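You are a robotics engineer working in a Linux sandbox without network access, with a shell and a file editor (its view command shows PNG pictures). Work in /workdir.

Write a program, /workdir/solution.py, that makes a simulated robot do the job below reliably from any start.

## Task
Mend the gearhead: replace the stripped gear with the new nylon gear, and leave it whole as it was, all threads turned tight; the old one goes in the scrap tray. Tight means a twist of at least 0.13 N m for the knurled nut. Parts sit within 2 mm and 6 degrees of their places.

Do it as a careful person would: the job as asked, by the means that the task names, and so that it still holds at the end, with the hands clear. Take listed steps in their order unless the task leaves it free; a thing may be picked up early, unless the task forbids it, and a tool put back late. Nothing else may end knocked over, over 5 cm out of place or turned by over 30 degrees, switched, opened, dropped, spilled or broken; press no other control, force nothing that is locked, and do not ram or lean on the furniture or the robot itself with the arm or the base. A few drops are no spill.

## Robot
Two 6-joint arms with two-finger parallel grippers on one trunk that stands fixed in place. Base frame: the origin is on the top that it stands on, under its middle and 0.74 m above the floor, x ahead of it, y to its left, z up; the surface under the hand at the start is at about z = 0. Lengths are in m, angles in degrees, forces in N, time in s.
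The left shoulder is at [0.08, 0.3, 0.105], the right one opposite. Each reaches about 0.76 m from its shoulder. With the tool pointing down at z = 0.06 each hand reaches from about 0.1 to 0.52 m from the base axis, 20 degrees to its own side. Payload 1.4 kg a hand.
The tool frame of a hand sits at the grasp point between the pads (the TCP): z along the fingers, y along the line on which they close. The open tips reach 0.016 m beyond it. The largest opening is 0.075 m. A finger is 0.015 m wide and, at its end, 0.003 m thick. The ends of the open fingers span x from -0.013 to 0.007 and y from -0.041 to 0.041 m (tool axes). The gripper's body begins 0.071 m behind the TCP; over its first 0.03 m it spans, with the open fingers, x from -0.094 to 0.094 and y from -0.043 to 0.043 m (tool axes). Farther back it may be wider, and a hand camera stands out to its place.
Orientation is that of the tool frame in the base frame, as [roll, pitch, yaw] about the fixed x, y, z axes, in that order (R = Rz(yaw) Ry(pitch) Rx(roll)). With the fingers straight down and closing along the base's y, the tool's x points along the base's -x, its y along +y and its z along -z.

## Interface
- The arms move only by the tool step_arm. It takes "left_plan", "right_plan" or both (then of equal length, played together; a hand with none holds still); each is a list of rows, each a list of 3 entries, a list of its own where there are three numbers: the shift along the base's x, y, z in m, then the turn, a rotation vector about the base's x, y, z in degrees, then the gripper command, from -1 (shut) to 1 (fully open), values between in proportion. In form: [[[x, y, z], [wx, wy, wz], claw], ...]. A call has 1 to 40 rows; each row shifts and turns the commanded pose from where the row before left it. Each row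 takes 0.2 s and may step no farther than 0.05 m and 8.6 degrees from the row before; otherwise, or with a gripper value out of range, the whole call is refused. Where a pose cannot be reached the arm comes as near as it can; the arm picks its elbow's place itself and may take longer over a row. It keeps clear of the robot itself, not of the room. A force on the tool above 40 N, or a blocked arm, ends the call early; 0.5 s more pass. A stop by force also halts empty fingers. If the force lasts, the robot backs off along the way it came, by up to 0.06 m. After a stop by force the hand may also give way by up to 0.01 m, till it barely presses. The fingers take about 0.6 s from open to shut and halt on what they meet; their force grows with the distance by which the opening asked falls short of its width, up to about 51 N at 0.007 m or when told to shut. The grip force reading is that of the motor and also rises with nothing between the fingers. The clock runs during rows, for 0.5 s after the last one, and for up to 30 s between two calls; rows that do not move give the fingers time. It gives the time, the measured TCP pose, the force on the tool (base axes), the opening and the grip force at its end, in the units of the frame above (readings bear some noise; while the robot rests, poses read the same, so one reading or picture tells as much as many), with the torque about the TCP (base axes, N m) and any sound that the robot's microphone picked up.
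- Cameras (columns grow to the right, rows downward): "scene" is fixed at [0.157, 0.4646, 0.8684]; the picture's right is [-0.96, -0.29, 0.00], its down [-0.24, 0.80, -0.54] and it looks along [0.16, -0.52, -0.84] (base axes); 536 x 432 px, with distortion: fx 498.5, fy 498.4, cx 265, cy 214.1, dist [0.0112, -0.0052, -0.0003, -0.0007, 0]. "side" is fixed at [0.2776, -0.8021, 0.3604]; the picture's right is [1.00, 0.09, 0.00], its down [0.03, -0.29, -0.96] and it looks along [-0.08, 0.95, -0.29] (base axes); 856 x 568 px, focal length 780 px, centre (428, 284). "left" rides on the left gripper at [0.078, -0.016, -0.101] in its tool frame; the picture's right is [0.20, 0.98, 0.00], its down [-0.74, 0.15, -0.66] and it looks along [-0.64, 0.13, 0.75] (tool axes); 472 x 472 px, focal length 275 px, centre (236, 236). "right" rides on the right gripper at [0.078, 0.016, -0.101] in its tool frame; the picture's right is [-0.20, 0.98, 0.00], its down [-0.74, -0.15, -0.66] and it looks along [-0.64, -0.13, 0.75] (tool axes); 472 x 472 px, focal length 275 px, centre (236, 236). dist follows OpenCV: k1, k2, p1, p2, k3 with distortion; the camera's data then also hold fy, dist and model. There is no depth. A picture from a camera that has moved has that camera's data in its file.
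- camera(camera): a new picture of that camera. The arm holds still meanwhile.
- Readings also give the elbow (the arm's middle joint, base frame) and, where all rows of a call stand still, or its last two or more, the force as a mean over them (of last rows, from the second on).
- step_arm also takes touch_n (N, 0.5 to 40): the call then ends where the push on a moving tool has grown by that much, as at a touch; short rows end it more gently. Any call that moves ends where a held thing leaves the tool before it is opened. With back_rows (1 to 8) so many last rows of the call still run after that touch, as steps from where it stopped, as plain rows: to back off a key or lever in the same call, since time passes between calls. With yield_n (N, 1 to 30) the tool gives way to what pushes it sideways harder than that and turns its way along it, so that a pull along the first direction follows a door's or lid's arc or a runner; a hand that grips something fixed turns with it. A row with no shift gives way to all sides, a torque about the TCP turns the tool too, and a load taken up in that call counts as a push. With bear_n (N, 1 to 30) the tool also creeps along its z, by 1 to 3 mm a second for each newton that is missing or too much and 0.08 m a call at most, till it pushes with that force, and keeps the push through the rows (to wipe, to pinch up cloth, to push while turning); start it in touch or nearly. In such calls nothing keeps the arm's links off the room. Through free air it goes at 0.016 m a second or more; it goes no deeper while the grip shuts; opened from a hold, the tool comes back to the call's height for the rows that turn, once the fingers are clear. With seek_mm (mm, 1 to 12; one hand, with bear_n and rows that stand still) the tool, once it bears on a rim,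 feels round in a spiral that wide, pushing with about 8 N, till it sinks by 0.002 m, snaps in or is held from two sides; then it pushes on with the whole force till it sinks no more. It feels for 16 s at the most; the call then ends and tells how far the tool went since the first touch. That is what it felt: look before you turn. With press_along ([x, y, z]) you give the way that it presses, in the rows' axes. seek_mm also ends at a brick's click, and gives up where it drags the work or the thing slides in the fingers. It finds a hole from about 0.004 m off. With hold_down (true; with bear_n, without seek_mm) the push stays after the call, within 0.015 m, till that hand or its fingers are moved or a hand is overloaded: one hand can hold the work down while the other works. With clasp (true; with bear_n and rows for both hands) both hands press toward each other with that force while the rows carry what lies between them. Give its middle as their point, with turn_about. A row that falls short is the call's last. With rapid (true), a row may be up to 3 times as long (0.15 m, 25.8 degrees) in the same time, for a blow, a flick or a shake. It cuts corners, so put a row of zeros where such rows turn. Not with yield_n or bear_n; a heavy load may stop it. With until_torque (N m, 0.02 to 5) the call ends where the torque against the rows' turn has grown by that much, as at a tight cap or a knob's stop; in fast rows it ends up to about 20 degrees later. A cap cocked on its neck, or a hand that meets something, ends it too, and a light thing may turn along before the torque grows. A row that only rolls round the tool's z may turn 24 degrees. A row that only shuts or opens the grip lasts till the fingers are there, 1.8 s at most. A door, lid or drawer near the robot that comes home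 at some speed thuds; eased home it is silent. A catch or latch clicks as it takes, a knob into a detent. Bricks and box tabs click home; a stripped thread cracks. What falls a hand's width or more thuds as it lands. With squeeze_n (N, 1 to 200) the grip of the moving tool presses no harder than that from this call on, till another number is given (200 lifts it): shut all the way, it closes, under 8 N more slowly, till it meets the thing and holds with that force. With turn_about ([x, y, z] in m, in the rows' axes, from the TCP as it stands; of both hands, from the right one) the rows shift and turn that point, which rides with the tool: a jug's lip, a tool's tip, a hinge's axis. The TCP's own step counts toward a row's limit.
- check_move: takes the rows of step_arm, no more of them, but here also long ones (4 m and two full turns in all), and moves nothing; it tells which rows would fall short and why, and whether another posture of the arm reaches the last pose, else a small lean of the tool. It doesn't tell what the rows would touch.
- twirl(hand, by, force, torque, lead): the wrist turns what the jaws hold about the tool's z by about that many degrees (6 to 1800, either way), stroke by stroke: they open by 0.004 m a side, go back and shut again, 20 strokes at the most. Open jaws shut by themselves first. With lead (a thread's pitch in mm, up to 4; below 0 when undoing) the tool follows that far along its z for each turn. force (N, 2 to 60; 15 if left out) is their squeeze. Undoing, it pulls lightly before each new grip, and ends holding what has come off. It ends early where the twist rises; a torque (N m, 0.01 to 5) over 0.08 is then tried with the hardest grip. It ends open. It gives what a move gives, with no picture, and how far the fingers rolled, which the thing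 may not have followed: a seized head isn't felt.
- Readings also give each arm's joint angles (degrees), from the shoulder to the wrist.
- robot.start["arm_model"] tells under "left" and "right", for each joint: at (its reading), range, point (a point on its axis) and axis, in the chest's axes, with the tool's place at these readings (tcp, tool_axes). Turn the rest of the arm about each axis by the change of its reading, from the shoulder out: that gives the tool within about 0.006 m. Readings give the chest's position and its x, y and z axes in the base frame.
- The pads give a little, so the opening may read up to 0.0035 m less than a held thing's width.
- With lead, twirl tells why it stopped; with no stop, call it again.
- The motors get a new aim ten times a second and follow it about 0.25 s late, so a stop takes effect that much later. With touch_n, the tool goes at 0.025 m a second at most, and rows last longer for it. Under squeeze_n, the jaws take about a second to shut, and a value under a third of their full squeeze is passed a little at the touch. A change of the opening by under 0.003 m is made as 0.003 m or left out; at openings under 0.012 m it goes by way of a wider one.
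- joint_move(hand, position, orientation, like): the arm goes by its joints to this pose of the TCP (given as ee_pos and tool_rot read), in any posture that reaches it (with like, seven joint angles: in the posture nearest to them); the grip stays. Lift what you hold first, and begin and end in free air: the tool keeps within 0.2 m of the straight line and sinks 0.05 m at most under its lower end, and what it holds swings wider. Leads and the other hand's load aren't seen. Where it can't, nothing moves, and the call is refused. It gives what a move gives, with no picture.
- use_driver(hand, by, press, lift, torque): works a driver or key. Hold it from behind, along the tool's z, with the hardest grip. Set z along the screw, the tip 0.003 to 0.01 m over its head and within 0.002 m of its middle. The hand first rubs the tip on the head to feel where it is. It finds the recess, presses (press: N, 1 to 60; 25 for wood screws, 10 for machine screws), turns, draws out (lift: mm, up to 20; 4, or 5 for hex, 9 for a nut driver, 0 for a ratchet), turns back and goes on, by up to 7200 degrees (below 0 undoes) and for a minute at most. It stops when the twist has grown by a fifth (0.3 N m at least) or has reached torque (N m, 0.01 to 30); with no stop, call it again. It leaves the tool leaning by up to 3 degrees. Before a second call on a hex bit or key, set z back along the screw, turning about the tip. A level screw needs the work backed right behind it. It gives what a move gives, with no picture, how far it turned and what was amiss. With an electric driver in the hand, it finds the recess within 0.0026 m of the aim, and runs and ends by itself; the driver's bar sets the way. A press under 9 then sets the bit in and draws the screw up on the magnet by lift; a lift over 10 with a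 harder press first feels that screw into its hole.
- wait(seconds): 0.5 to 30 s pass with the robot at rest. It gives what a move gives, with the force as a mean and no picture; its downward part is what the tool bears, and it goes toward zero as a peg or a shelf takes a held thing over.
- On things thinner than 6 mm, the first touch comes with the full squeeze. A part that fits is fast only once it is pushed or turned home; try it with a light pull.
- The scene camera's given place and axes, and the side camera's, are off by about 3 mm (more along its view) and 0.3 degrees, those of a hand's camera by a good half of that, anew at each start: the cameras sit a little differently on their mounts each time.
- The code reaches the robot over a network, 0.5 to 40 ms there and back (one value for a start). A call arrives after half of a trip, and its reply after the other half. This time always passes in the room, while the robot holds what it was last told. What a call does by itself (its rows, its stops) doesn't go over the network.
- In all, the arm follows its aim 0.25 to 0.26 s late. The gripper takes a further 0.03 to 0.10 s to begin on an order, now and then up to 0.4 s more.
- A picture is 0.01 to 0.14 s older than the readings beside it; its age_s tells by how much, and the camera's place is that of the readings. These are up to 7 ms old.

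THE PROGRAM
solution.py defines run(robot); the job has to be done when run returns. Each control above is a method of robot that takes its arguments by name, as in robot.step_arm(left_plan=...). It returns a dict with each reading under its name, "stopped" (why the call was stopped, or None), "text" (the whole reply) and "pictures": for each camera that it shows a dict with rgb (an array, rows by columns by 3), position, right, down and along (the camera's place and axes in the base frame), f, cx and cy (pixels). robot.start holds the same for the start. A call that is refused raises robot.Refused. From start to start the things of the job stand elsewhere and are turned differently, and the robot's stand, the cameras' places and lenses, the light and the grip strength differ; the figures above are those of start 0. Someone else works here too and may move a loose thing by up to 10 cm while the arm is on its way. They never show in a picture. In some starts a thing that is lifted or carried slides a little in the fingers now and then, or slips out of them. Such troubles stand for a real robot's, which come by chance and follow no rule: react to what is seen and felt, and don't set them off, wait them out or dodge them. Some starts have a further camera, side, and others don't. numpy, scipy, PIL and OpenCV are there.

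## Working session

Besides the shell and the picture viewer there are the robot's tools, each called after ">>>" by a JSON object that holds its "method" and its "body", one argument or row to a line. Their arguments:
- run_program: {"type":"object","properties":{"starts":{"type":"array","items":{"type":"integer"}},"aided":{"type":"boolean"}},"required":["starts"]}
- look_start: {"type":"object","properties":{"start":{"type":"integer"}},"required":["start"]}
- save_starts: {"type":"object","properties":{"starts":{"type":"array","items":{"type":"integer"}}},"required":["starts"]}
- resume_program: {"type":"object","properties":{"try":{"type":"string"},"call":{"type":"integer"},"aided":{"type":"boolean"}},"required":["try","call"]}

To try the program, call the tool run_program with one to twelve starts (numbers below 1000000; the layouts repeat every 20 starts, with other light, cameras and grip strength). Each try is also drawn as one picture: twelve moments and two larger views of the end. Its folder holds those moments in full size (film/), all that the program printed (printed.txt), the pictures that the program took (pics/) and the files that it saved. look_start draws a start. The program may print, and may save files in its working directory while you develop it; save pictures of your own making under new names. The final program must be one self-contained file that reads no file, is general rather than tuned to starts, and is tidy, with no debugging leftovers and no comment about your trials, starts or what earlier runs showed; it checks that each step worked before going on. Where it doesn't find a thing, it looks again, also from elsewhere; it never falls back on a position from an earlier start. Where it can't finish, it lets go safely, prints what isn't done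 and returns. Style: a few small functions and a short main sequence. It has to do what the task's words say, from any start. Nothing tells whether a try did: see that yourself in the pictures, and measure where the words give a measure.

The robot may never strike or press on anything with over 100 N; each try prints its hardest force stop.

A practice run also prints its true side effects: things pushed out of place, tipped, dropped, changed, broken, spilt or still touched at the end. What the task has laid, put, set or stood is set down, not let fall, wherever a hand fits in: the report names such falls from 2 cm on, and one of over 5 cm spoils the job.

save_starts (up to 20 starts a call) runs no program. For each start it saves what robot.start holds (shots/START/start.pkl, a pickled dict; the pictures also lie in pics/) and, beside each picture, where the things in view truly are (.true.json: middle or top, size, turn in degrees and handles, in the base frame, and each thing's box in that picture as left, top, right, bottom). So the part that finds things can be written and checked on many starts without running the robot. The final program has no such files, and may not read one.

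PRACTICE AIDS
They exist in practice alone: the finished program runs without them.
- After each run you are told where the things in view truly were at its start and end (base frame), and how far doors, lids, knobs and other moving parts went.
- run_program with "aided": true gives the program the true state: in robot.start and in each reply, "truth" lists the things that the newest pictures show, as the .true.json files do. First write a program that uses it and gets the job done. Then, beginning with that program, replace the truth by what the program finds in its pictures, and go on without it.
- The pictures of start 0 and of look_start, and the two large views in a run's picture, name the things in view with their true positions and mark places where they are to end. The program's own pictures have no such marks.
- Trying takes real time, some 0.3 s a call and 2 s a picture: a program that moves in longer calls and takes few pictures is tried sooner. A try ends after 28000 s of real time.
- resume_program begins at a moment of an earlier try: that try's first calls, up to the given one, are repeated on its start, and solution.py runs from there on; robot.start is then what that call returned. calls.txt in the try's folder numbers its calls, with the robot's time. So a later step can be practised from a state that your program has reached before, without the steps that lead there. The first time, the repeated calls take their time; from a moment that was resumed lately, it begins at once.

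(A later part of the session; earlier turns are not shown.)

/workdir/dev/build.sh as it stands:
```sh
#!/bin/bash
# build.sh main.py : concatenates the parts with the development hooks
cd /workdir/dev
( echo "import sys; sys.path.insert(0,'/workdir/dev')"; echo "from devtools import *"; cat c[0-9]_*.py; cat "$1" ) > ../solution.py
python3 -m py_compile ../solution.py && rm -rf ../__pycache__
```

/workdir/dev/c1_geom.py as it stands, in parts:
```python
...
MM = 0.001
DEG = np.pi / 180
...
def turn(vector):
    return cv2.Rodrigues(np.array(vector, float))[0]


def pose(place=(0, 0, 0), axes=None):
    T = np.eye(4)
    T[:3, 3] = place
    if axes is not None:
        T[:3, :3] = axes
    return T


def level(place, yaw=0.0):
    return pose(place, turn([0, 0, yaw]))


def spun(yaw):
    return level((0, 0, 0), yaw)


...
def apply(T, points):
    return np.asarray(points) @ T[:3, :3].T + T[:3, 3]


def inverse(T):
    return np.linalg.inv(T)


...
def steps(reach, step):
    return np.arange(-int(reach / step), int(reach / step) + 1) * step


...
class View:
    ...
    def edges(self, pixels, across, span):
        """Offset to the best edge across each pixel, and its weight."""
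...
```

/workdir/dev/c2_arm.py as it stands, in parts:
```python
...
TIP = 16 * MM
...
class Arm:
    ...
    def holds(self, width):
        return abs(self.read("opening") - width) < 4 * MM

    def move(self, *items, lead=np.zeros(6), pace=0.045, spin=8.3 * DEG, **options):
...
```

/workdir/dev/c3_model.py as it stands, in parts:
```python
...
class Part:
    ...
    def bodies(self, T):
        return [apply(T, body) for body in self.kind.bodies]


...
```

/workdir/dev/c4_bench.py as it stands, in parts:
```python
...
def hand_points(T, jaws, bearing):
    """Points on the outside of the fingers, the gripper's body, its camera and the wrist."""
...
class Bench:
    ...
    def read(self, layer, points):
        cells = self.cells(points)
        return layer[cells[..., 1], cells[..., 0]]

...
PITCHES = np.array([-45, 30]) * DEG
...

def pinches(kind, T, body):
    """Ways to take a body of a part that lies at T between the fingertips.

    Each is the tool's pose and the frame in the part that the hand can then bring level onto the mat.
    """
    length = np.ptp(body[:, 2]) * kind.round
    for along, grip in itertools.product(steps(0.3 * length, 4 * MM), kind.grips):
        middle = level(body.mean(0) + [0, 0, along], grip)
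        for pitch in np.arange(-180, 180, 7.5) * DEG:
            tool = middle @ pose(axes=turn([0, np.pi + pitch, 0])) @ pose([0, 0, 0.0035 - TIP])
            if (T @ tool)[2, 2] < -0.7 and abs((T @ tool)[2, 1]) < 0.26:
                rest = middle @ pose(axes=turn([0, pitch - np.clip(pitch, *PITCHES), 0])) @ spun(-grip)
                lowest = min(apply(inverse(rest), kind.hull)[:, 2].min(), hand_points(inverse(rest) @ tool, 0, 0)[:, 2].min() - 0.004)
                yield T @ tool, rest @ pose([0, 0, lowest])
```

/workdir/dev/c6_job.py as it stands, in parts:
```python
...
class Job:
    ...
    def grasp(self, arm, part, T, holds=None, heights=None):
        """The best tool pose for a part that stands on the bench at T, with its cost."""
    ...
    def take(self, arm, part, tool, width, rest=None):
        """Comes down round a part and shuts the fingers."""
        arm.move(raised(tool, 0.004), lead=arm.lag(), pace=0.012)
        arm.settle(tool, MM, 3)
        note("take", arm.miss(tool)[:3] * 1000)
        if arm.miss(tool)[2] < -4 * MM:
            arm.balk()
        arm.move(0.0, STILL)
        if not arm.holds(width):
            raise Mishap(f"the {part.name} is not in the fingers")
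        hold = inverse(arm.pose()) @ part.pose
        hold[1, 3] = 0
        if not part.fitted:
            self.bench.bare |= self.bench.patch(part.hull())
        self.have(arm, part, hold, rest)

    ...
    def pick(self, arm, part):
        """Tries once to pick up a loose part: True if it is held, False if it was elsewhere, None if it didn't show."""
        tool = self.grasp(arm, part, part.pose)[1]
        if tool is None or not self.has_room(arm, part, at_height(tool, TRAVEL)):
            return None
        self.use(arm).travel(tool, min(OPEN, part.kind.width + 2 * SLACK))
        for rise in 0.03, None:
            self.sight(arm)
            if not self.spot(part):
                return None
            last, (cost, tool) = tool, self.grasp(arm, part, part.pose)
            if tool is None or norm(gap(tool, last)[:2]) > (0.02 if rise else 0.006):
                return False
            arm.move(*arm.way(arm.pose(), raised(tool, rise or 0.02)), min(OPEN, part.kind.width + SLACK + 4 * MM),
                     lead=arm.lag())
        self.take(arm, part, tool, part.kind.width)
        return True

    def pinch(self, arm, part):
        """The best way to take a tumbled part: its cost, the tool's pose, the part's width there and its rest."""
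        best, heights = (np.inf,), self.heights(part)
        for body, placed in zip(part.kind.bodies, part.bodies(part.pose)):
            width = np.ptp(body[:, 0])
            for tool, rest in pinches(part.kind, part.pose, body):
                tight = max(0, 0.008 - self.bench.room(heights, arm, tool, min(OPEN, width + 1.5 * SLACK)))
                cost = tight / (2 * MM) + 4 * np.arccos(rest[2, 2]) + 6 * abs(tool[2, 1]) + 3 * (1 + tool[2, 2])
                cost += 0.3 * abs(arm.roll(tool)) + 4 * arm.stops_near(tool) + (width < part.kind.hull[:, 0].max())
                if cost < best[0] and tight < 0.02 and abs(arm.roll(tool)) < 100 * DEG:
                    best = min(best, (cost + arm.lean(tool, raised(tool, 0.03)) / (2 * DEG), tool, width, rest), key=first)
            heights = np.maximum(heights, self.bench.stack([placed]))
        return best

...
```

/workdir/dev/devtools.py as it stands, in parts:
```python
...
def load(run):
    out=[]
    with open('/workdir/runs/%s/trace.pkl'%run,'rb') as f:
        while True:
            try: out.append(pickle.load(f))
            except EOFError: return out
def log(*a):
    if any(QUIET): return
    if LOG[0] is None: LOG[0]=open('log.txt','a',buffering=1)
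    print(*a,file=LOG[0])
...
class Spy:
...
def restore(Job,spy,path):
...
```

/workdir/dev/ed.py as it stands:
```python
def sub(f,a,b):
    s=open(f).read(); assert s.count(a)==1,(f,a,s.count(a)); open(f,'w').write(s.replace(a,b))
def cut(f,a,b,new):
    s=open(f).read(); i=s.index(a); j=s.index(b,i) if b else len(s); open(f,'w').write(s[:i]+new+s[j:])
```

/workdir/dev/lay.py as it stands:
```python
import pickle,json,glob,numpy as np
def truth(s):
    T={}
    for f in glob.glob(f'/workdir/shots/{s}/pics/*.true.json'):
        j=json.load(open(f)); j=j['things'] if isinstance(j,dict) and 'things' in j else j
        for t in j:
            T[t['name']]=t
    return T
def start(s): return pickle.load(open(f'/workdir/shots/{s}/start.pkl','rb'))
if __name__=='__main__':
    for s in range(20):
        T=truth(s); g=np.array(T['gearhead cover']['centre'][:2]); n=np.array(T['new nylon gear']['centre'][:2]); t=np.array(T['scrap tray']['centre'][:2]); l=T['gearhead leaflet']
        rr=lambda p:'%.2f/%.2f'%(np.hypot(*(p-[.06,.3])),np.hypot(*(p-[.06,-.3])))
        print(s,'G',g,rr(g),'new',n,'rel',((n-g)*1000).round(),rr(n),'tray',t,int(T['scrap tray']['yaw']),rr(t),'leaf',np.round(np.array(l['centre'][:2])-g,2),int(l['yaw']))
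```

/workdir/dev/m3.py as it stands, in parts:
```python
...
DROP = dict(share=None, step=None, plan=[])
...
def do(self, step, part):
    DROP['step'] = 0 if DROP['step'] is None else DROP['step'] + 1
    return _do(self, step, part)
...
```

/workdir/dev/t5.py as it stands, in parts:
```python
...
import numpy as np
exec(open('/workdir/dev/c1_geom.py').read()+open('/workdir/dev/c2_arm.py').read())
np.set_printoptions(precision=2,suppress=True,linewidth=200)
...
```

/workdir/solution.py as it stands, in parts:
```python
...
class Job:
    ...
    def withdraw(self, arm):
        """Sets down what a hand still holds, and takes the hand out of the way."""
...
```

```bash
cd /workdir; awk '/checkpoint 04/{f=1} f' runs/027_start155/log.txt | cut -c1-220 | head -120
```

```text
=== checkpoint 04 after call 229
===== take off cover
230 step l n10 d[ 31.6 281.4  78.1] w[-0.9  1.6 99. ] g27.1  -> t377/912 [262.6 334.2 123.5] F [2.4, 0.9, 1.5] Mz -0.02 o27.0 gf0 
231 step r n8 d[ 58.3 281.5   1.4] w[ 0.5 -1.3 98.3] g75.0  -> t379/915 [322.  -46.2 126.3] F [-2.5, -2.8, -1.8] Mz -0.01 o75.1 gf0 
232 camera right
  # locate share 0.87 n 255 [-0.1  0.6 -0.7  0.3 -1.4 -1.5]  267
  # at [  1.51 -18.7  125.19]
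233 step r n2 d[ -2.    1.2 -48.2] w[-0.2  0.1  0.5] g75.0  -> t380/918 [320.1 -45.   78.8] F [2.2, 2.0, 1.4] Mz 0.04 o75.1 gf0 
234 camera right
  # locate share 0.73 n 215 [ 0.1 -0.3 -0.6 -0.7  0.  -1.3]  225
  # at [ -0.17 -19.06  77.14]
235 step r n2 d[ -0.    1.4 -21.1] w[ 0.1 -0.1  0.2] g75.0  -> t381/921 [321.1 -43.1  58.8] F [0.2, 0.1, 0.9] Mz -0.02 o75.1 gf0 
236 step r n1 d[-0.6 -0.2 -3.9] w[ 0.1 -0.1  0.1] g75.0  -> t382/922 [319.9 -44.5  53.1] F [0.3, 0.2, 0.7] Mz -0.01 o75.1 gf0 
237 step r n1 d[0.3 0.9 0.4] w[ 0.2 -0.2  0. ] g75.0  -> t382/923 [319.8 -44.5  53. ] F [-0.1, 0.0, 0.0] Mz 0.0 o75.1 gf0 
238 step r n1 d[0.2 0.7 0.5] w[ 0.2 -0.2  0. ] g75.0  -> t383/924 [319.  -42.7  52.3] F [-2.7, -2.0, -1.0] Mz 0.02 o75.1 gf0 
  # take [ 1.53 -0.86  1.39]
239 step r n2 d[0. 0. 0.] w[0. 0. 0.] g0.0  -> t384/927 [319.8 -42.2  52. ] F [-0.44, -0.45, 0.1] Mz 0.02 o57.7 gf50 
240 camera right
  # hold share 0.87 n 109 [-0.5 -0.1 -0.1 -0.8 -0.5 -5.3] [-16.489  -0.09   26.106] [ 0.171 -0.11 ]
241 step r n10 d[ 0.4 -0.6 45. ] w[-0. -0. -0.] g0.0  -> t387/935 [319.7 -42.8  88.2] F [-1.2, -0.7, -3.3] Mz 0.02 o57.7 gf51 
     truth: gearhead cover [320, -30, 77] t1 y-90
  # carry [121.8  121.8  121.64 121.48 105.81  59.65  59.48  59.32]
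242 step r n9 d[-146.1  -69.1  -36.6] w[-0.2  0.7 -0.5] g0.0  -> t389/939 [256.2 -75.3 120.3] F [0.2, 0.7, 1.0] Mz -0.01 o0.0 gf37 stopped in row 5 (right hand): the held thing left the tool; the commanded pose is now th
     truth: gearhead cover [304, -62, 59] t41 y-89 | output gear [319, -60, 51] t4 y-90
  # MISHAP the cover has slipped from the fingers
243 step r n1 d[0. 0. 0.] w[0. 0. 0.] g67.0  -> t390/940 [256.3 -74.6 119.9] F [0.23, -0.21, 0.0] Mz -0.01 o66.7 gf0 
244 step r n3 d[ 0.4 -0.   6.5] w[ 0.1 -0.1  0. ] g67.0  -> t391/942 [257.2 -75.3 126.6] F [-2.1, -2.5, -1.0] Mz -0.06 o66.7 gf0 
245 step r n7 d[   6.4 -250.6   -2.3] w[  0.3   0.7 -96.8] g67.0  -> t393/945 [ 262.9 -326.4  124.5] F [-0.3, 0.1, 0.2] Mz 0.02 o66.7 gf0 
246 step l n10 d[ -14.  -393.     1.6] w[   0.3   -1.7 -100.5] g75.0  -> t396/949 [249.3 -58.6 127.1] F [-3.1, 5.4, -2.4] Mz 0.01 o75.1 gf0 
247 camera left
     truth: brass gear [320, 0, 31] t0 y-88
  # locate share 0.45 n 126 [-0.1 -0.8 -0.7 -3.4 -1.  -2.2]  125
  # at [-62.26 -14.33 125.82]
  # search cover 0.02 0
  # search cover 0.13 0.5552366
  # cover share 0.22 n 29 [-0.3  0.2 -0.  -0.  -0.1  5.8] [ 305.989 -138.709   -0.01 ] 13.333512844470993
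248 step l n10 d[ 14.  393.   -1.6] w[ -0.3   1.7 100.5] g75.0  -> t399/953 [260.5 334.6 123.2] F [-3.3, -2.0, -1.1] Mz -0.05 o75.1 gf0 
249 step r n10 d[ -6.3 268.2   3.1] w[  0.9  -2.7 158.6] g75.0  -> t401/957 [257.9 -57.1 128.2] F [-0.7, -0.5, 0.3] Mz -0.05 o74.8 gf0 
250 camera right
  # locate share 0.41 n 127 [-0.4  1.3 -0.   1.3  1.3  7.2]  132
  # at [-61.55 -32.88 125.65]
251 step r n5 d[ 0.7 -1.4 -0.4] w[ -0.4   1.4 -50. ] g75.0  -> t403/961 [256.  -57.2 127. ] F [-1.7, -3.3, -2.6] Mz 0.04 o74.8 gf0 
252 camera right
  # locate share 0.37 n 117 [ 0.1  0.4 -0.1  1.9 -1.2  1. ]  114
  # at [-65.24 -30.03 124.72]
253 step r n5 d[-0.3 -1.5 -0. ] w[ -0.3   1.3 -50. ] g75.0  -> t405/964 [255.6 -59.4 127.6] F [-1.2, -0.9, 0.3] Mz 0.05 o74.8 gf0 
254 camera right
  # locate share 0.39 n 138 [ 0.1  0.1 -0.1  2.  -1.2  1.6]  139
  # at [-65.29 -30.8  125.37]
255 step r n5 d[-1.1 -0.5  0.4] w[ -0.2   1.3 -50. ] g75.0  -> t406/969 [255.4 -59.3 126.8] F [3.7, 3.8, 1.6] Mz 0.03 o74.8 gf0 
256 camera right
  # locate share 0.56 n 172 [ 0.1 -0.2 -0.   0.3 -0.8  2.4]  171
  # at [-64.68 -30.75 124.4 ]
257 step r n5 d[-1.   0.9  0.5] w[ -0.1   1.3 -50.1] g75.0  -> t408/973 [253.9 -59.2 127.5] F [-1.7, -1.5, -2.2] Mz 0.06 o74.8 gf0 
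258 camera right
  # locate share 0.47 n 141 [ 0.   0.5  0.4  1.9 -1.9  0.6]  141
  # at [-65.24 -31.7  124.47]
  # LIES cover score 0.73 [313. -68.  31.] tilt 21 views 5
  # pinch inf
259 step r n10 d[ 57.2 -17.2  -1.7] w[  0.3  -3.8 142.2] g75.0  -> t414/987 [313.2 -77.5 124.6] F [2.0, 2.1, 0.5] Mz -0.01 o74.8 gf0 
260 camera right
  # locate share 0.39 n 154 [-0.6  0.4 -0.1 -0.7  1.6 -0. ]  158
  # at [ -7.05 -50.77 123.27]
  # search cover 0.02 0.22534773
  # search cover 0.13 0.69562536
  # cover share 0.18 n 28 [ 0.5  0.4  0.  -0.   0.1 -2.1] [295.95  -62.641   0.041] 1.8815219423100276
261 step r n5 d[-1.3 19.5  0.6] w[ 0.2 -1.3 50.8] g75.0  -> t416/991 [311.3 -57.3 126.6] F [1.2, 1.1, -0.4] Mz -0.04 o74.8 gf0 
262 camera right
     truth: stripped gear [320, -29, 39] t0 y-92
  # locate share 0.45 n 153 [-0.5  0.8 -0.3  1.5 -0.3 -1.1]  155
  # at [ -8.89 -32.66 124.69]
263 step r n5 d[ 0.5 -1.4 -0.4] w[ -0.2   1.4 -50. ] g75.0  -> t417/994 [310.8 -57.5 127.7] F [-3.4, -2.5, -1.2] Mz 0.04 o74.8 gf0 
264 camera right
  # locate share 0.40 n 151 [-0.2  0.6 -0.1  1.7 -1.  -0.6]  156
  # at [-10.56 -29.6  126.02]
265 step r n5 d[-0.5 -1.3  0. ] w[ -0.2   1.3 -50. ] g75.0  -> t419/998 [311.6 -58.7 127.7] F [-0.2, -0.4, 0.3] Mz 0.08 o74.8 gf0 
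266 camera right
  # locate share 0.32 n 109 [-0.  -0.1 -0.1 -1.1  0.8  0.2]  116
  # at [ -9.4  -29.34 125.99]
267 step r n5 d[-1.1 -0.3  0.4] w[ -0.1   1.2 -50. ] g75.0  -> t421/1001 [308.9 -59.1 125.8] F [-1.0, 0.5, 0.0] Mz 0.02 o74.8 gf0 
268 camera right
  # locate share 0.47 n 178 [ 0.   0.1  0.1  0.4 -0.2 -0.3]  178
  # at [-11.52 -29.98 123.9 ]
269 step r n5 d[-0.9  0.9  0.6] w[ -0.    1.3 -50. ] g75.0  -> t422/1004 [308.3 -58.5 127. ] F [2.3, 3.1, 1.2] Mz 0.02 o74.8 gf0 
270 camera right
  # locate share 0.29 n 83 [-0.7  0.4  0.   0.2  0.9  1.5]  83
  # at [-11.17 -30.39 124.44]
  # LIES cover score 0.81 [306. -69.  27.] tilt 3 views 5
  # pinch 7.36 [305.42 -67.73  54.28] [ 0.03 -0.03 -1.  ] 0.06 0.0
271 step r n10 d[ 0.   0.3 -1. ] w[ -3.9  -3.2 147.4] g73.0  -> t428/1016 [309.1 -59.4 125.4] F [3.2, 2.9, 1.8] Mz -0.04 o74.8 gf0 
272 camera right
  # locate share 0.42 n 164 [-0.7  0.  -0.1 -1.8  2.5 -2.1]  163
  # at [-11.38 -32.37 123.73]
273 step r n1 d[ -1.1   0.2 -34.5] w[-0.2  0.1  0.3] g73.0  -> t429/1019 [308.4 -58.8  94.3] F [1.6, 1.5, 1.3] Mz 0.03 o74.8 gf0 
274 camera right
  # locate share 0.32 n 126 [-0.4  0.3 -0.2 -0.2  0.6 -1.5]  132
  # at [-11.94 -33.02  92.82]
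275 step r n3 d[ -0.5   0.9 -34.5] w[-0.1  0.   0.3] g73.0  -> t430/1022 [307.1 -58.4  61. ] F [0.6, 0.1, 1.4] Mz 0.0 o74.8 gf0 
276 step r n1 d[ 0.6  0.4 -3.9] w[ 0.  -0.1 -0.1] g73.0  -> t431/1023 [308.6 -57.7  57.7] F [0.6, -0.8, 0.9] Mz -0.01 o74.8 gf0 
277 step r n1 d[-0.2 -0.4 -1.5] w[ 0.  -0.1 -0.2] g73.0  -> t432/1024 [307.8 -58.5  53.8] F [0.1, 0.7, 0.6] Mz 0.04 o74.8 gf0 
  # take [0.48 0.28 1.95]
278 step r n2 d[0. 0. 0.] w[0. 0. 0.] g0.0  -> t437/1037 [308.1 -58.3  54.3] F [1.04, 0.78, 1.65] Mz -0.29 o64.7 gf51 
     truth: brass gear [320, 0, 31] t1 y-86 | gearhead cover [305, -62, 60] t42 y-91 | output gear [318, -60, 51] t5 y-89
  # MISHAP the cover is not in the fingers
279 step r n1 d[0. 0. 0.] w[0. 0. 0.] g74.7  -> t438/1039 [308.3 -58.5  54. ] F [0.71, 1.05, 0.45] Mz -0.02 o74.8 gf0 
     truth: brass gear [320, 0, 31] t0 y-86 | gearhead cover [305, -62, 58] t42 y-91 | output gear [319, -60, 51] t4 y-90
280 step r n4 d[ 0.8 -1.  74.4] w[ 0.3 -0.1 -0.3] g74.7  -> t440/1040 [309.8 -59.2 126.2] F [-1.2, -1.5, -0.7] Mz 0.03 o74.8 gf0 
281 step r n5 d[0.9 0.5 0.4] w[ 2.   0.5 52.7] g75.0  -> t441/1042 [310.1 -58.8 126.4] F [1.3, 2.6, 1.1] Mz -0.03 o74.8 gf0 
282 camera right
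     truth: stripped gear [320, -30, 39] t0 y-93
  # locate share 0.41 n 138 [-0.2  0.7 -0.1  0.6  0.5  3.6]  154
  # at [-10.09 -34.17 124.49]
283 step r n5 d[ 0.5 -1.4 -0.4] w[ -0.2   1.4 -50. ] g75.0  -> t443/1045 [308.7 -58.2 127.6] F [-2.3, -3.0, -2.0] Mz 0.05 o74.8 gf0 
284 camera right
  # locate share 0.36 n 137 [-0.1  0.   0.   1.6 -1.7 -4.9]  138
  # at [-12.59 -30.37 125.92]
285 step r n5 d[-0.5 -1.3  0. ] w[ -0.2   1.3 -50. ] g75.0  -> t445/1048 [308.7 -60.1 127.9] F [-1.3, 0.2, 0.4] Mz -0.02 o74.8 gf0 
286 camera right
  # locate share 0.38 n 130 [-0.1 -0.1  0.1 -0.6  0.6 -0.5]  134
  # at [-12.22 -30.85 126.19]
```

View /workdir/runs/027_start155/film.png

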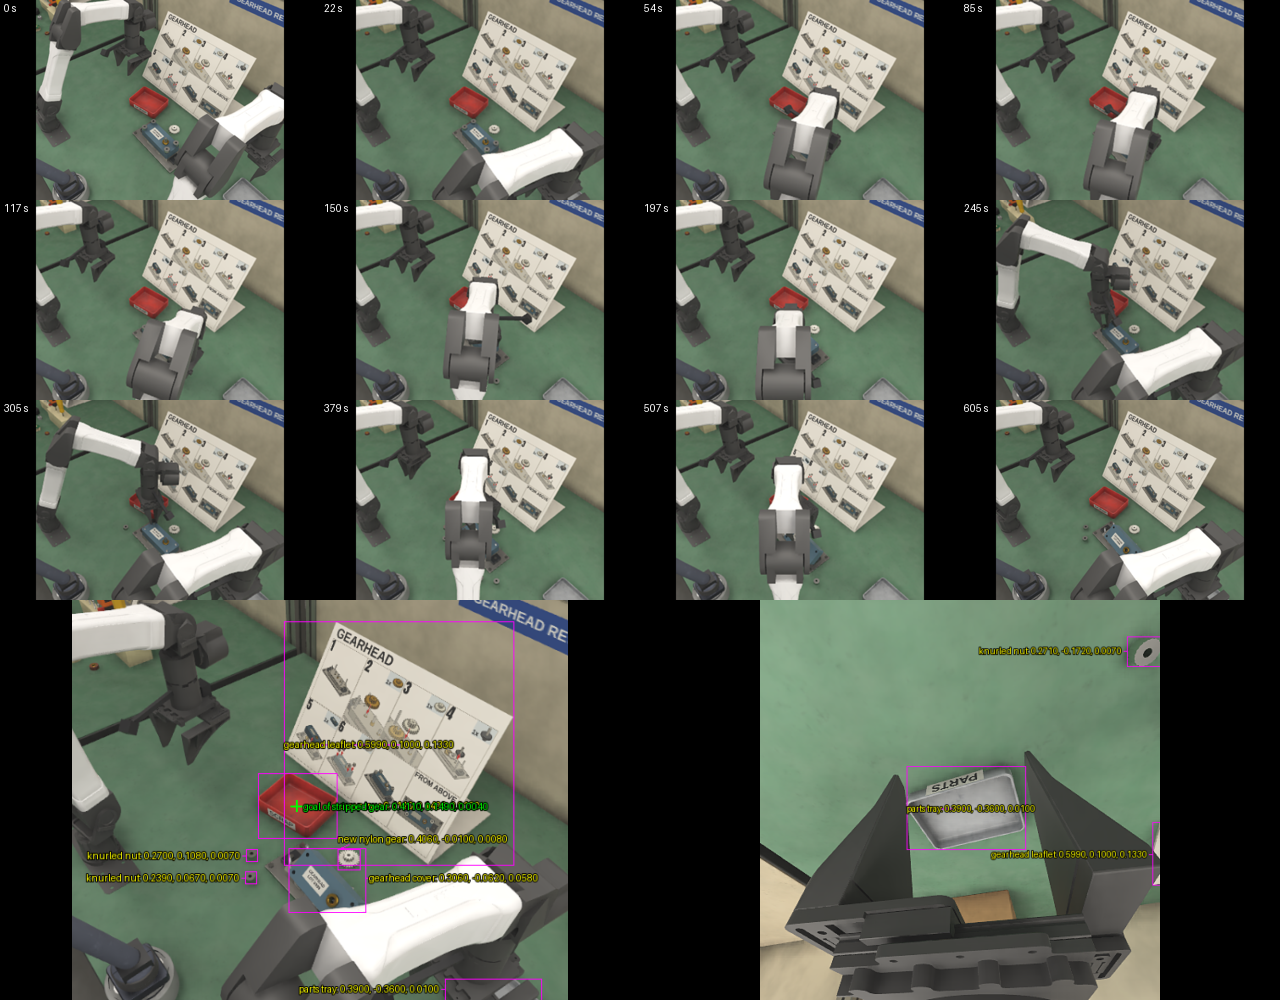

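```bash
cd /workdir/dev; cat ed.py; grep -l restore *.py; cat t13.py; sed -n 1,80p c1_geom.py
```

```text
def sub(f,a,b):
    s=open(f).read(); assert s.count(a)==1,(f,a,s.count(a)); open(f,'w').write(s.replace(a,b))
def cut(f,a,b,new):
    s=open(f).read(); i=s.index(a); j=s.index(b,i) if b else len(s); open(f,'w').write(s[:i]+new+s[j:])
devtools.py
dumplies.py
e7.py
e8.py
t2.py
"""finder and hunt on the dumped pictures"""
from dd import *
import time,devtools
ns=module(); globals().update({k:v for k,v in ns.items() if not k.startswith('__') and k not in('run','log','load','save')})
class Rb:
    class Refused(Exception): pass
NAMES={'cover':'gearhead cover','new gear':'new nylon gear'}
for f in sorted(glob.glob('/workdir/dev/lies_%s*.pkl'%sys.argv[1])):
    data=pickle.load(open(f,'rb')); r=Rb(); r.start=pickle.load(open('/workdir/runs/%s/trace.pkl'%data[0]['run'],'rb'))[2]
    for d in data[:int(sys.argv[3]) if sys.argv[3:] else 99]:
        if sys.argv[2] not in d['name']: continue
        job=Job(r); job.frame=d['frame']; job.bench.bare=d['bare'].copy(); job.lay_out()
        for p,(n,T,fi,s) in zip(job.parts,d['parts']): p.pose,p.fitted=T,fi
        part=job.parts[d['index']]; views=[view(ns,p) for p in d['views']]
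        ts=d['nuts'] if d['name']=='nut' else [d['truth'].get(NAMES.get(d['name'],d['name']))]
        def err(c): 
            t=min([t for t in ts if t],key=lambda t:norm(t['centre']-c),default=None)
            return ('err %.0f/%d'%(norm((t['centre']-c))*1000,t['tilt'])) if t else '?'
        mid=[0,0,part.kind.hull[:,2].max()/2]
        if d['kind']=='hunt':
            v=views[0].without(TRUNK+[a.base for a in job.arms])
            if part.kind.round: v=job.bench.confine(v.without(job.hulls(part)))
            s,T=job.search(v,part,d['near'],.3)
            print(d['run'],d['call'],d['name'],'HUNT %.2f'%s,err(apply(T,mid)) if s else ''); continue
        s,T=Silhouettes(part.kind,[(v,job.evidence(v,part)) for v in views],job.bench,job.hulls(part),part.pose[:3,3]).find()
        o=d['found']
        print(d['run'],d['call'],d['name'],'centre',err(part.pose[:3,3]),'| old %.2f %s t%d | new %.2f %s t%d'%(d['score'],err(apply(o,mid)),np.arccos(o[2,2])/DEG,s,err(apply(T,mid)),np.arccos(T[2,2])/DEG),(T[:3,3]*1000).round(),flush=True)
import itertools

import cv2
import numpy as np
from scipy.spatial.transform import Rotation

MM = 0.001
DEG = np.pi / 180


class Trouble(Exception):
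    """A step that did not work out."""


class Mishap(Trouble):
    """A step that went wrong in such a way that it may be tried again."""


# ---------------------------------------------------------------- poses

def turn(vector):
    return cv2.Rodrigues(np.array(vector, float))[0]


def pose(place=(0, 0, 0), axes=None):
    T = np.eye(4)
    T[:3, 3] = place
    if axes is not None:
        T[:3, :3] = axes
    return T


def level(place, yaw=0.0):
    return pose(place, turn([0, 0, yaw]))


def spun(yaw):
    return level((0, 0, 0), yaw)


def down(place, yaw):
    """Tool pose with the fingers straight down and the camera looking toward yaw."""
    return level(place, yaw) @ np.diag([-1.0, 1, -1, 1])


def heading(T):
    """The yaw of a level pose or of a tool that points down."""
    return np.arctan2(*T[1::-1, 0] * np.sign(T[2, 2]))


def nudge(T, step):
    """T shifted by step[:3] and turned about its own origin by step[3:]."""
    return pose(T[:3, 3] + step[:3], turn(step[3:6]) @ T[:3, :3])


def gap(to, start):
    """The step that nudges start onto to."""
    spin = Rotation.from_matrix(to[:3, :3] @ start[:3, :3].T).as_rotvec()
    return np.r_[to[:3, 3] - start[:3, 3], spin]


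def raised(T, height):
    return pose([0, 0, height]) @ T


def at_height(T, z):
    return raised(T, z - T[2, 3])


def apply(T, points):
    return np.asarray(points) @ T[:3, :3].T + T[:3, 3]


def inverse(T):
    return np.linalg.inv(T)


def norm(vector):
    return float(np.linalg.norm(vector))
```

```bash
cd /workdir; awk '/checkpoint 09/{f=1} f' runs/027_start147/log.txt | grep -v 'locate\|# at\|camera' | cut -c1-200 | head -70
```

```text
=== checkpoint 09 after call 482
===== put on cover
483 step r n5 d[ 100.8 -107.2   30. ] w[-1.1  0.9  7.3] g75.0  -> t623/1411 [ 422.4 -212.9  127. ] F [-3.7, -0.1, -1.5] Mz -0.05 o74.7 gf0 
  # search cover 0.02 0.99966675
  # cover share 1.00 n 158 [-0.6 -0.4  0.   0.  -0.1  3.1] [ 419.756 -198.35     0.021] 0.17676382474239813
485 step r n3 d[ -1.6   0.1 -69.4] w[-0.1  0.5  0.4] g71.0  -> t625/1414 [ 420.1 -212.5   56.2] F [-1.2, 0.2, -0.2] Mz 0.0 o70.7 gf0 
  # search cover 0.02 0.99966675
  # cover share 0.94 n 148 [ 0.9 -0.6 -0.1 -0.8  0.1  2.6] [ 419.692 -198.404   -0.073] 0.14834656119984724
487 step r n2 d[ 1.6  0.7 -8.9] w[ 0.3 -0.4 -0.1] g71.0  -> t626/1416 [ 421.7 -212.6   48.7] F [0.3, -0.3, 0.5] Mz 0.0 o70.7 gf0 
488 step r n2 d[  0.1   0.3 -17.5] w[ 0.2 -0.1 -0.1] g71.0  -> t627/1418 [ 421.6 -211.9   29.9] F [-2.4, -1.9, 0.5] Mz 0.06 o70.7 gf0 
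489 step r n1 d[ 0.1 -0.3 -2. ] w[-0.1 -0.1 -0.2] g71.0  -> t628/1419 [ 422.4 -213.2   29. ] F [1.4, 0.0, 0.3] Mz -0.03 o70.7 gf0 
490 step r n1 d[-0.5  0.6 -1.4] w[-0.2  0.1 -0.1] g71.0  -> t628/1420 [ 420.9 -212.    26.9] F [-2.4, -1.4, -0.6] Mz 0.06 o70.7 gf0 
491 step r n1 d[0.4 0.7 0.3] w[-0.1 -0.2  0.2] g71.0  -> t629/1422 [ 422.4 -211.7   27.1] F [2.2, 1.0, 0.3] Mz 0.0 o70.7 gf0 
  # take [-0.93  0.4   0.2 ]
492 step r n2 d[0. 0. 0.] w[0. 0. 0.] g0.0  -> t630/1424 [ 421.8 -212.4   26.4] F [0.85, 0.34, 0.94] Mz -0.01 o57.8 gf51 
     truth: gearhead cover [421, -195, 17] t0 y-90
  # hold share 0.99 n 124 [-1.  -0.  -0.3  0.5  3.  -1.8] [-19.036  -0.002  26.891] [-0.331 -0.129]
  # carry [ 60.06  70.99 105.94 121.4  121.4  121.4  121.36 121.32]
@@@@@ injected drop of cover
494 step r n9 d[-89.7  99.   96.3] w[ 0.7  0.2 -0.8] g65.8  -> t633/1432 [ 331.6 -113.9  116.3] F [1.1, 0.4, 0.4] Mz 0.0 o65.8 gf0 
     truth: gearhead cover [365, -112, 38] t48 y-114 | new nylon gear [320, -79, 39] t0 y78 | output gear [321, -110, 51] t3 y57
  # MISHAP the cover has slipped from the fingers
495 step r n1 d[0. 0. 0.] w[0. 0. 0.] g75.0  -> t634/1433 [ 331.4 -113.9  119.5] F [0.99, 0.54, 0.09] Mz -0.02 o74.7 gf0 
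496 step r n3 d[-1.7 -0.8  3.6] w[-0.1  0.4 -0.1] g75.0  -> t635/1435 [ 331.5 -113.8  123.9] F [0.0, -0.8, -0.2] Mz 0.05 o74.7 gf0 
     truth: brass gear [320, -51, 31] t0 y-89
  # cover share 0.24 n 38 [ 0.4 -1.  -0.1  0.1  0.   4.7] [319.005 -83.891  23.917] 4.057747175682694
  # cover share 0.26 n 41 [-0.1 -0.2 -0.   0.1 -0.1  8.6] [318.486 -83.08   26.991] 4.283204166524492
  # cover share 0.18 n 29 [ 0.1 -0.9 -0.1  0.2 -0.   5.2] [318.68  -83.743  29.908] 178.08613269415662
498 step r n7 d[ -70.6 -214.1   -1.4] w[  0.    0.1 -97.6] g75.0  -> t637/1439 [ 261.4 -330.   125.9] F [-2.0, 1.0, -2.1] Mz 0.03 o74.7 gf0 
499 step l n11 d[  76.9 -403.2    1.7] w[-13.9 -11.  -98.8] g75.0  -> t640/1443 [339.2 -70.6 125.8] F [0.0, -0.3, 0.1] Mz 0.01 o74.6 gf0 
  # search cover 0.02 0.4211166
  # search cover 0.13 0.7353693
  # cover share 0.22 n 34 [ 1.1  0.1  0.1 -0.1 -0.   1.2] [ 354.758 -116.791    0.069] -19.93378146478607
501 step l n11 d[-76.9 403.2  -1.7] w[14.  10.9 98.8] g75.0  -> t643/1449 [268.6 332.4 122.8] F [0.8, 0.6, 1.0] Mz -0.01 o74.6 gf0 
502 step r n10 d[ 70.9 233.6   2.3] w[ -0.7  -0.8 144.9] g75.0  -> t646/1452 [329.6 -96.5 126.2] F [-0.8, -0.9, -0.5] Mz -0.07 o74.7 gf0 
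504 step r n5 d[-0.2 -0.3 -0.8] w[  0.6   0.6 -49.9] g75.0  -> t648/1455 [330.1 -95.  125.7] F [-3.9, -2.1, -2.2] Mz 0.01 o74.7 gf0 
506 step r n5 d[-0.8 -0.4 -1. ] w[  0.4   0.6 -50.1] g75.0  -> t649/1459 [330.6 -94.5 124.7] F [1.4, 1.3, 1.0] Mz 0.04 o74.7 gf0 
508 step r n5 d[ 1.1 -0.2  0.3] w[  0.7   0.3 -50.1] g75.0  -> t651/1462 [330.3 -94.8 123.7] F [1.1, 1.4, 1.7] Mz 0.03 o74.7 gf0 
510 step r n5 d[0.8 0.1 0.7] w[  0.7   0.3 -50.1] g75.0  -> t652/1466 [330.9 -93.9 124.4] F [4.2, 3.6, 1.4] Mz 0.01 o74.7 gf0 
  # LIES cover score 0.74 [ 352. -111.   22.] tilt 48 views 5
  # pinch inf
512 step r n7 d[ -71.6 -233.5   -1.4] w[-1.6  0.2 55.1] g75.0  -> t657/1475 [ 260.  -328.3  122.1] F [0.1, 1.1, -0.2] Mz -0.03 o74.7 gf0 
513 step l n11 d[ 115.  -422.     0.8] w[ -15.3  -15.  -124.2] g75.0  -> t660/1479 [378.8 -90.3 126.7] F [-4.0, 6.1, -2.4] Mz 0.04 o74.6 gf0 
  # search cover 0.02 0.75352764
  # cover share 0.33 n 50 [-0.  -0.3  0.  -0.1  0.  -5.5] [ 361.159 -118.316    0.038] 157.6875331837354
  # search cover 0.13 0.78904366
  # cover share 0.33 n 50 [-0.3  0.2 -0.  -0.  -0.  -6.8] [ 360.743 -119.365   -0.044] 157.61047211634664
515 step l n11 d[-115.   422.    -0.8] w[ 15.5  14.7 124.2] g75.0  -> t663/1486 [267.6 329.8 122.5] F [-1.1, 0.5, -1.0] Mz -0.08 o74.6 gf0 
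516 step r n7 d[102.8 219.2   1. ] w[  1.5  -0.3 -59.9] g75.0  -> t665/1488 [ 362.6 -110.9  125.6] F [-3.8, -2.2, -1.6] Mz 0.04 o74.7 gf0 
518 step r n5 d[-0.6 -0.1 -0.5] w[-0.7 -0.3 50. ] g75.0  -> t666/1492 [ 363.5 -110.5  124.8] F [-3.6, -1.8, -1.6] Mz 0.0 o74.7 gf0 
520 step r n5 d[-0.3 -0.1  0.1] w[-0.6 -0.3 50. ] g75.0  -> t668/1496 [ 363.4 -110.3  124.9] F [1.7, 1.1, 0.1] Mz -0.07 o74.7 gf0 
     truth: stripped gear [435, 179, 12] t0 y-59
522 step r n5 d[0.  0.4 0.7] w[-0.6 -0.5 50. ] g75.0  -> t670/1500 [ 362.  -109.9  123.9] F [-1.2, -0.6, -1.0] Mz -0.04 o74.7 gf0 
524 step r n5 d[0.2 0.3 0.7] w[-0.7 -0.5 50. ] g75.0  -> t671/1504 [ 362.7 -111.6  123.5] F [-1.2, 0.2, -0.1] Mz -0.06 o74.7 gf0 
  # LIES cover score 0.79 [ 352. -111.   21.] tilt 45 views 5
  # pinch inf
526 step r n9 d[-102.1 -219.1   -2. ] w[   0.8    0.6 -140.1] g75.0  -> t676/1513 [ 260.  -329.9  125.9] F [-0.2, 0.8, -0.4] Mz 0.01 o74.7 gf0 
527 step l n11 d[ 114.  -422.4    1.1] w[ -14.4  -14.1 -124.7] g75.0  -> t678/1517 [377.  -90.  128.4] F [2.9, -4.5, 2.6] Mz 0.02 o74.6 gf0 
  # search cover 0.02 0.7866257
  # cover share 0.28 n 43 [ 0.5  0.  -0.1  0.1  0.1  7.1] [ 361.979 -105.668   -0.065] 156.4094610249204
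  # search cover 0.13 0.7395355
  # cover share 0.28 n 44 [ 0.1  0.3 -0.1 -0.   0.1  8.9] [ 361.451 -106.992   -0.056] 156.5110974640649
529 step l n11 d[-114.   422.4   -1.1] w[ 14.6  13.9 124.7] g75.0  -> t682/1523 [268.4 332.4 126.8] F [2.3, 0.5, 1.9] Mz -0.02 o74.6 gf0 
530 step r n9 d[100.9 218.8   2. ] w[ -0.8  -0.6 140.1] g75.0  -> t684/1526 [ 361.7 -109.6  128. ] F [-3.3, -2.9, -1.9] Mz -0.06 o74.7 gf0 
532 step r n5 d[-0.8 -0.3 -0.9] w[  0.5   0.5 -50. ] g75.0  -> t686/1529 [ 359.8 -109.4  127.1] F [-3.8, -1.7, -1.5] Mz -0.06 o74.7 gf0 
534 step r n5 d[-0.1 -0.1 -0.6] w[  0.5   0.4 -50. ] g75.0  -> t687/1532 [ 359.6 -109.6  125.9] F [-4.4, -2.2, -1.8] Mz 0.04 o74.7 gf0 
536 step r n5 d[ 0.2  0.1 -0.1] w[  0.5   0.3 -49.9] g75.0  -> t689/1536 [ 359.9 -109.1  124.1] F [4.7, 0.7, 1.8] Mz 0.04 o74.7 gf0 
538 step r n5 d[0.6 0.  0.4] w[  0.6   0.2 -50. ] g75.0  -> t690/1538 [ 359.6 -109.7  123.8] F [2.6, 1.7, 0.9] Mz 0.04 o74.7 gf0 
  # LIES cover score 0.78 [ 352. -110.   21.] tilt 46 views 5
  # pinch inf
```

```bash
cd /workdir/dev; cat > e9.py <<'EOF'
from ed import *
cut('c4_bench.py','def pinches(kind, T, body):',None,'''def pinches(kind, T, body):
    """Ways to take a body of a part that lies at T between the fingertips; a box may also go by opposite edges.

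    Each is the tool's pose, the width, and the frame in the part that the hand can then bring level onto the mat.
    """
    places = steps(0.3 * np.ptp(body[:, 2]), 4 * MM) if kind.round else [0]
    slants = [0] if kind.round else steps(46 * DEG, 15 * DEG)
    for along, grip, slant in itertools.product(places, kind.grips, slants):
        middle = level(body.mean(0) + [0, 0, along], grip) @ pose(axes=turn([slant, 0, 0]))
        depth, width = 0.0035 + 0.02 * abs(np.sin(slant)), np.ptp(body @ middle[:3, 1])
        for pitch in np.arange(-180, 180, 7.5) * DEG:
            tool = middle @ pose(axes=turn([0, np.pi + pitch, 0])) @ pose([0, 0, depth - TIP])
            if (T @ tool)[2, 2] < -0.7 and abs((T @ tool)[2, 1]) < 0.26:
                rest = middle @ pose(axes=turn([0, pitch - np.clip(pitch, *PITCHES), 0])) @ spun(-grip)
                hull, hand = apply(inverse(rest), kind.hull), hand_points(inverse(rest) @ tool, 0, 0)
                yield T @ tool, width, rest @ pose([0, 0, min(hull[:, 2].min(), hand[:, 2].min() - 0.004)])
''')
sub('c6_job.py','''            width = np.ptp(body[:, 0])
            for tool, rest in pinches(part.kind, part.pose, body):
''','''            for tool, width, rest in pinches(part.kind, part.pose, body):
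''')
sub('c6_job.py','''        hold[1, 3] = 0
''','''        hold[1, 3] -= apply(hold, part.kind.bodies[0].mean(0))[1]
''')
sub('c6_job.py','''            last, (cost, tool) = tool, self.grasp(arm, part, part.pose)
''','''            last, tool = tool, self.grasp(arm, part, part.pose)[1]
''')
sub('c2_arm.py','''        return abs(self.read("opening") - width) < 4 * MM
''','''        return abs(self.read("opening") - width) < max(4 * MM, 0.13 * width)
''')
EOF
python3 e9.py; grep -n "def steps" -A4 c1_geom.py; grep -n "def drum" -A6 c1_geom.py; grep -n "def ring" -A6 c1_geom.py; cat dumplies.py | head -40; cat mkcp.py
```

```text
86:def steps(reach, step):
87-    return np.arange(-int(reach / step), int(reach / step) + 1) * step
88-
89-
90-def variants(T, shifts, yaws):
165:def drum(centre, radius, z0, z1):
166-    return np.vstack([ring(centre, radius, z, 14)[:, 0] for z in (z0, z1)])
167-
168-
169-class Shape:
170-    """A thing's edges, and the blocks that may hide them."""
171-
131:def ring(centre, radius, z, count=16):
132-    angle = np.arange(count)[:, None] * 2 * np.pi / count + [0, 0.01]
133-    return np.stack([centre[0] + radius * np.cos(angle), centre[1] + radius * np.sin(angle),
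134-                     np.full_like(angle, z)], -1)
135-
136-
137-def post(centre, radius, z0, z1, eye):
"""replays runs from a checkpoint and dumps every inspection and hunt picture with the truth"""
import sys,os,re,pickle,copy; sys.path.insert(0,'/workdir/dev')
import numpy as np,devtools
os.makedirs('/tmp/off',exist_ok=True); os.chdir('/tmp/off')
class End(BaseException): pass
for run in sys.argv[1:]:
    txt=open('/workdir/runs/%s/log.txt'%run).read(); tr=devtools.load(run); out=[]
    blocks=re.split(r'=== checkpoint (\d+) after call (\d+)',txt)
    for k in range(1,len(blocks),3):
        cp,call,body=blocks[k],int(blocks[k+1]),blocks[k+2]
        if 'LIES' not in body and '# hunt' not in body: continue
        ns={}; exec(compile(open('/workdir/runs/%s/solution.py'%run).read().split('# development only')[0],run,'exec'),ns)
        class R:
            class Refused(Exception): pass
            n=call; start=tr[0][2]; truth={}
            def __getattr__(s,name):
                def f(**kw):
                    R.n+=1
                    if R.n>=len(tr) or tr[R.n][0]!=name: raise End(R.n)
                    r=tr[R.n][2]
                    for x in r.get('truth') or []:
                        if 'centre' in x and x['name']!='knurled nut': R.truth[x['name']]=x
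                    R.nuts=[x for x in r.get('truth') or [] if x['name']=='knurled nut'] or getattr(R,'nuts',[])
                    return r
                return f
        def pack(v): return {k:(np.uint8(x) if k=='blocked' else x) for k,x in v.__dict__.items() if k!='image'}
        def state(part): return dict(run=run,call=R.n,frame=job.frame,bare=job.bench.bare.copy(),index=job.parts.index(part),name=part.name,
            parts=[(p.name,p.pose,p.fitted,p.seat) for p in job.parts],truth=dict(R.truth),nuts=R.nuts)
        def note(tag,view=None,fit=None,*more):
            if tag=='LIES': out.append(dict(state(more[0]),kind='lies',views=[pack(v) for v in view],found=more[1],score=more[2]))
        ns['note']=note
        lo=ns['Job'].lookouts
        def lookouts(self,part,near):
            for v in lo(self,part,near):
                out.append(dict(state(part),kind='hunt',views=[pack(v)],near=near)); yield v
        ns['Job'].lookouts=lookouts
        # the injected opening of the jaws is part of the recorded rows
        pl=ns['Arm'].play
        def play(self,rows,**o):
            if R.n+1<len(tr) and tr[R.n+1][0]=='step_arm':
import sys; sys.path.insert(0,'/workdir/dev')
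import off,numpy as np,pickle
src=open('/workdir/runs/010_start16/solution.py').read().replace("    job=Job(robot)\n","    job=Job(robot); JOBS.append(job)\n").replace('import cv2\n','import cv2\nJOBS=[]\n',1)
open('/tmp/src.py','w').write(src)
ns,views,arms,tr=off.replay('010_start16','/tmp/src.py'); job=ns['JOBS'][0]; F=job.frame; P=ns['pose']
parts=[(p.name,p.pose,p.fitted,None,None) for p in job.nuts+[job.cover]]
parts+=[('output gear',F@P([0,-.0298,.0245]),True,None,None),('stripped gear',F@P([0,.0006,.0315]),True,None,None),('new gear',job.new_gear.pose,False,None,None),('brass gear',F@P([0,.0296,.0245]),True,None,None),('scrap tray',job.tray.pose,False,None,None)]
st=dict(call=137,start=tr[0][2],frame=F,bare=job.bench.bare,resting=['left','right'],parts=parts,
 arms={a.side:(dict(aim=a.aim,jaws=a.jaws,error=a.error,spread=a.spread+np.eye(15)*1e-7,looked_at=a.looked_at,fixes=a.fixes,mount=a.mount,angles=a.angles()),a.reply,None) for a in job.arms})
pickle.dump(st,open('/workdir/runs/010_start16/cp137.pkl','wb')); print([(p[0],p[1][:3,3]) for p in parts])
```

```bash
cd /workdir/dev; sed -n '1,/^Arm.play, Job.carry/p' m3.py > m4head.py
cat > resume.sh <<'EOF'
#!/bin/bash
# resume.sh RUN CP CALL PLAN STEPS : builds a program that replays RUN from a checkpoint up to CALL and goes on live
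cd /workdir/dev
cat m4head.py > m4.py
cat >> m4.py <<EOT
def run(robot):
    spy = Spy(robot); job = restore(Job, spy, '$1/cp$2')
    spy.old = load('$1')[CNT[0] + 1:$3 + 1]
    DROP['plan'] = $4
    try:
        for step, part in $5: job.do(step, part)
    except Trouble as t: log('TROUBLE', t); print('TROUBLE', t)
    for arm in job.arms: job.withdraw(arm)
EOT
bash build.sh m4.py
EOF
bash resume.sh 027_start155 04 242 "[]" "[(job.take_off, job.cover), (job.put_on, job.cover)]"; tail -12 ../solution.py; sed -n 240,246p ../runs/027_start155/calls.txt | cut -c1-200
```

```text
def do(self, step, part):
    DROP['step'] = 0 if DROP['step'] is None else DROP['step'] + 1
    return _do(self, step, part)
Arm.play, Job.carry, Job.do = play, carry, do
def run(robot):
    spy = Spy(robot); job = restore(Job, spy, '027_start155/cp04')
    spy.old = load('027_start155')[CNT[0] + 1:242 + 1]
    DROP['plan'] = []
    try:
        for step, part in [(job.take_off, job.cover), (job.put_on, job.cover)]: job.do(step, part)
    except Trouble as t: log('TROUBLE', t); print('TROUBLE', t)
    for arm in job.arms: job.withdraw(arm)
240 384.3 s camera
241 386.9 s step_arm
242 388.7 s step_arm
243 389.8 s step_arm
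244 391.0 s step_arm
245 392.9 s step_arm
246 395.9 s step_arm
```

>>> {"method": "resume_program", "body": {
  "try": "027_start155",
  "call": 242,
  "aided": true
}}

```text
start 155: the program ran to its end; ended at 500 s after 120 calls; force stops 0; side effects: none; picture: runs/028_start155/film.png
truly, at the start (base frame, m): gearhead cover middle [0.32, -0.03, 0.041], turned -90.0 degrees; new nylon gear middle [0.406, -0.01, 0.008], turned -64.0 degrees; output gear middle [0.32, -0.06, 0.051], turned -90.0 degrees; knurled nut middle [0.3, 0.029, 0.06], turned -90.0 degrees; knurled nut middle [0.34, 0.029, 0.06], turned -90.0 degrees; knurled nut middle [0.3, -0.089, 0.06], turned -90.0 degrees; knurled nut middle [0.339, -0.089, 0.06], turned -90.0 degrees; scrap top [0.411, 0.149, 0.004], turned -77.0 degrees; parts tray middle [0.39, -0.36, 0.01], turned -90.0 degrees; scrap tray middle [0.411, 0.149, 0.018], turned -77.0 degrees; gearhead leaflet middle [0.599, 0.1, 0.133], turned -88.0 degrees; taped stock carton middle [0.695, -0.48, 0.055], turned -94.0 degrees
truly, at the end (base frame, m): gearhead cover middle [0.32, -0.03, 0.041], turned -90.0 degrees; brass gear middle [0.32, 0.0, 0.031], turned -89.0 degrees; new nylon gear middle [0.406, -0.01, 0.008], turned -64.0 degrees; output gear middle [0.32, -0.06, 0.051], turned -90.0 degrees; knurled nut middle [0.27, 0.108, 0.007], turned 116.0 degrees; knurled nut middle [0.239, 0.067, 0.007], turned 41.0 degrees; knurled nut middle [0.271, -0.172, 0.007], turned 43.0 degrees; knurled nut middle [0.239, -0.131, 0.007], turned 133.0 degrees; scrap top [0.411, 0.149, 0.004], turned -77.0 degrees; parts tray middle [0.39, -0.36, 0.01], turned -90.0 degrees; scrap tray middle [0.411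, 0.149, 0.018], turned -77.0 degrees; gearhead leaflet middle [0.599, 0.1, 0.133], turned -88.0 degrees
The cover has slipped from the fingers; trying again
```

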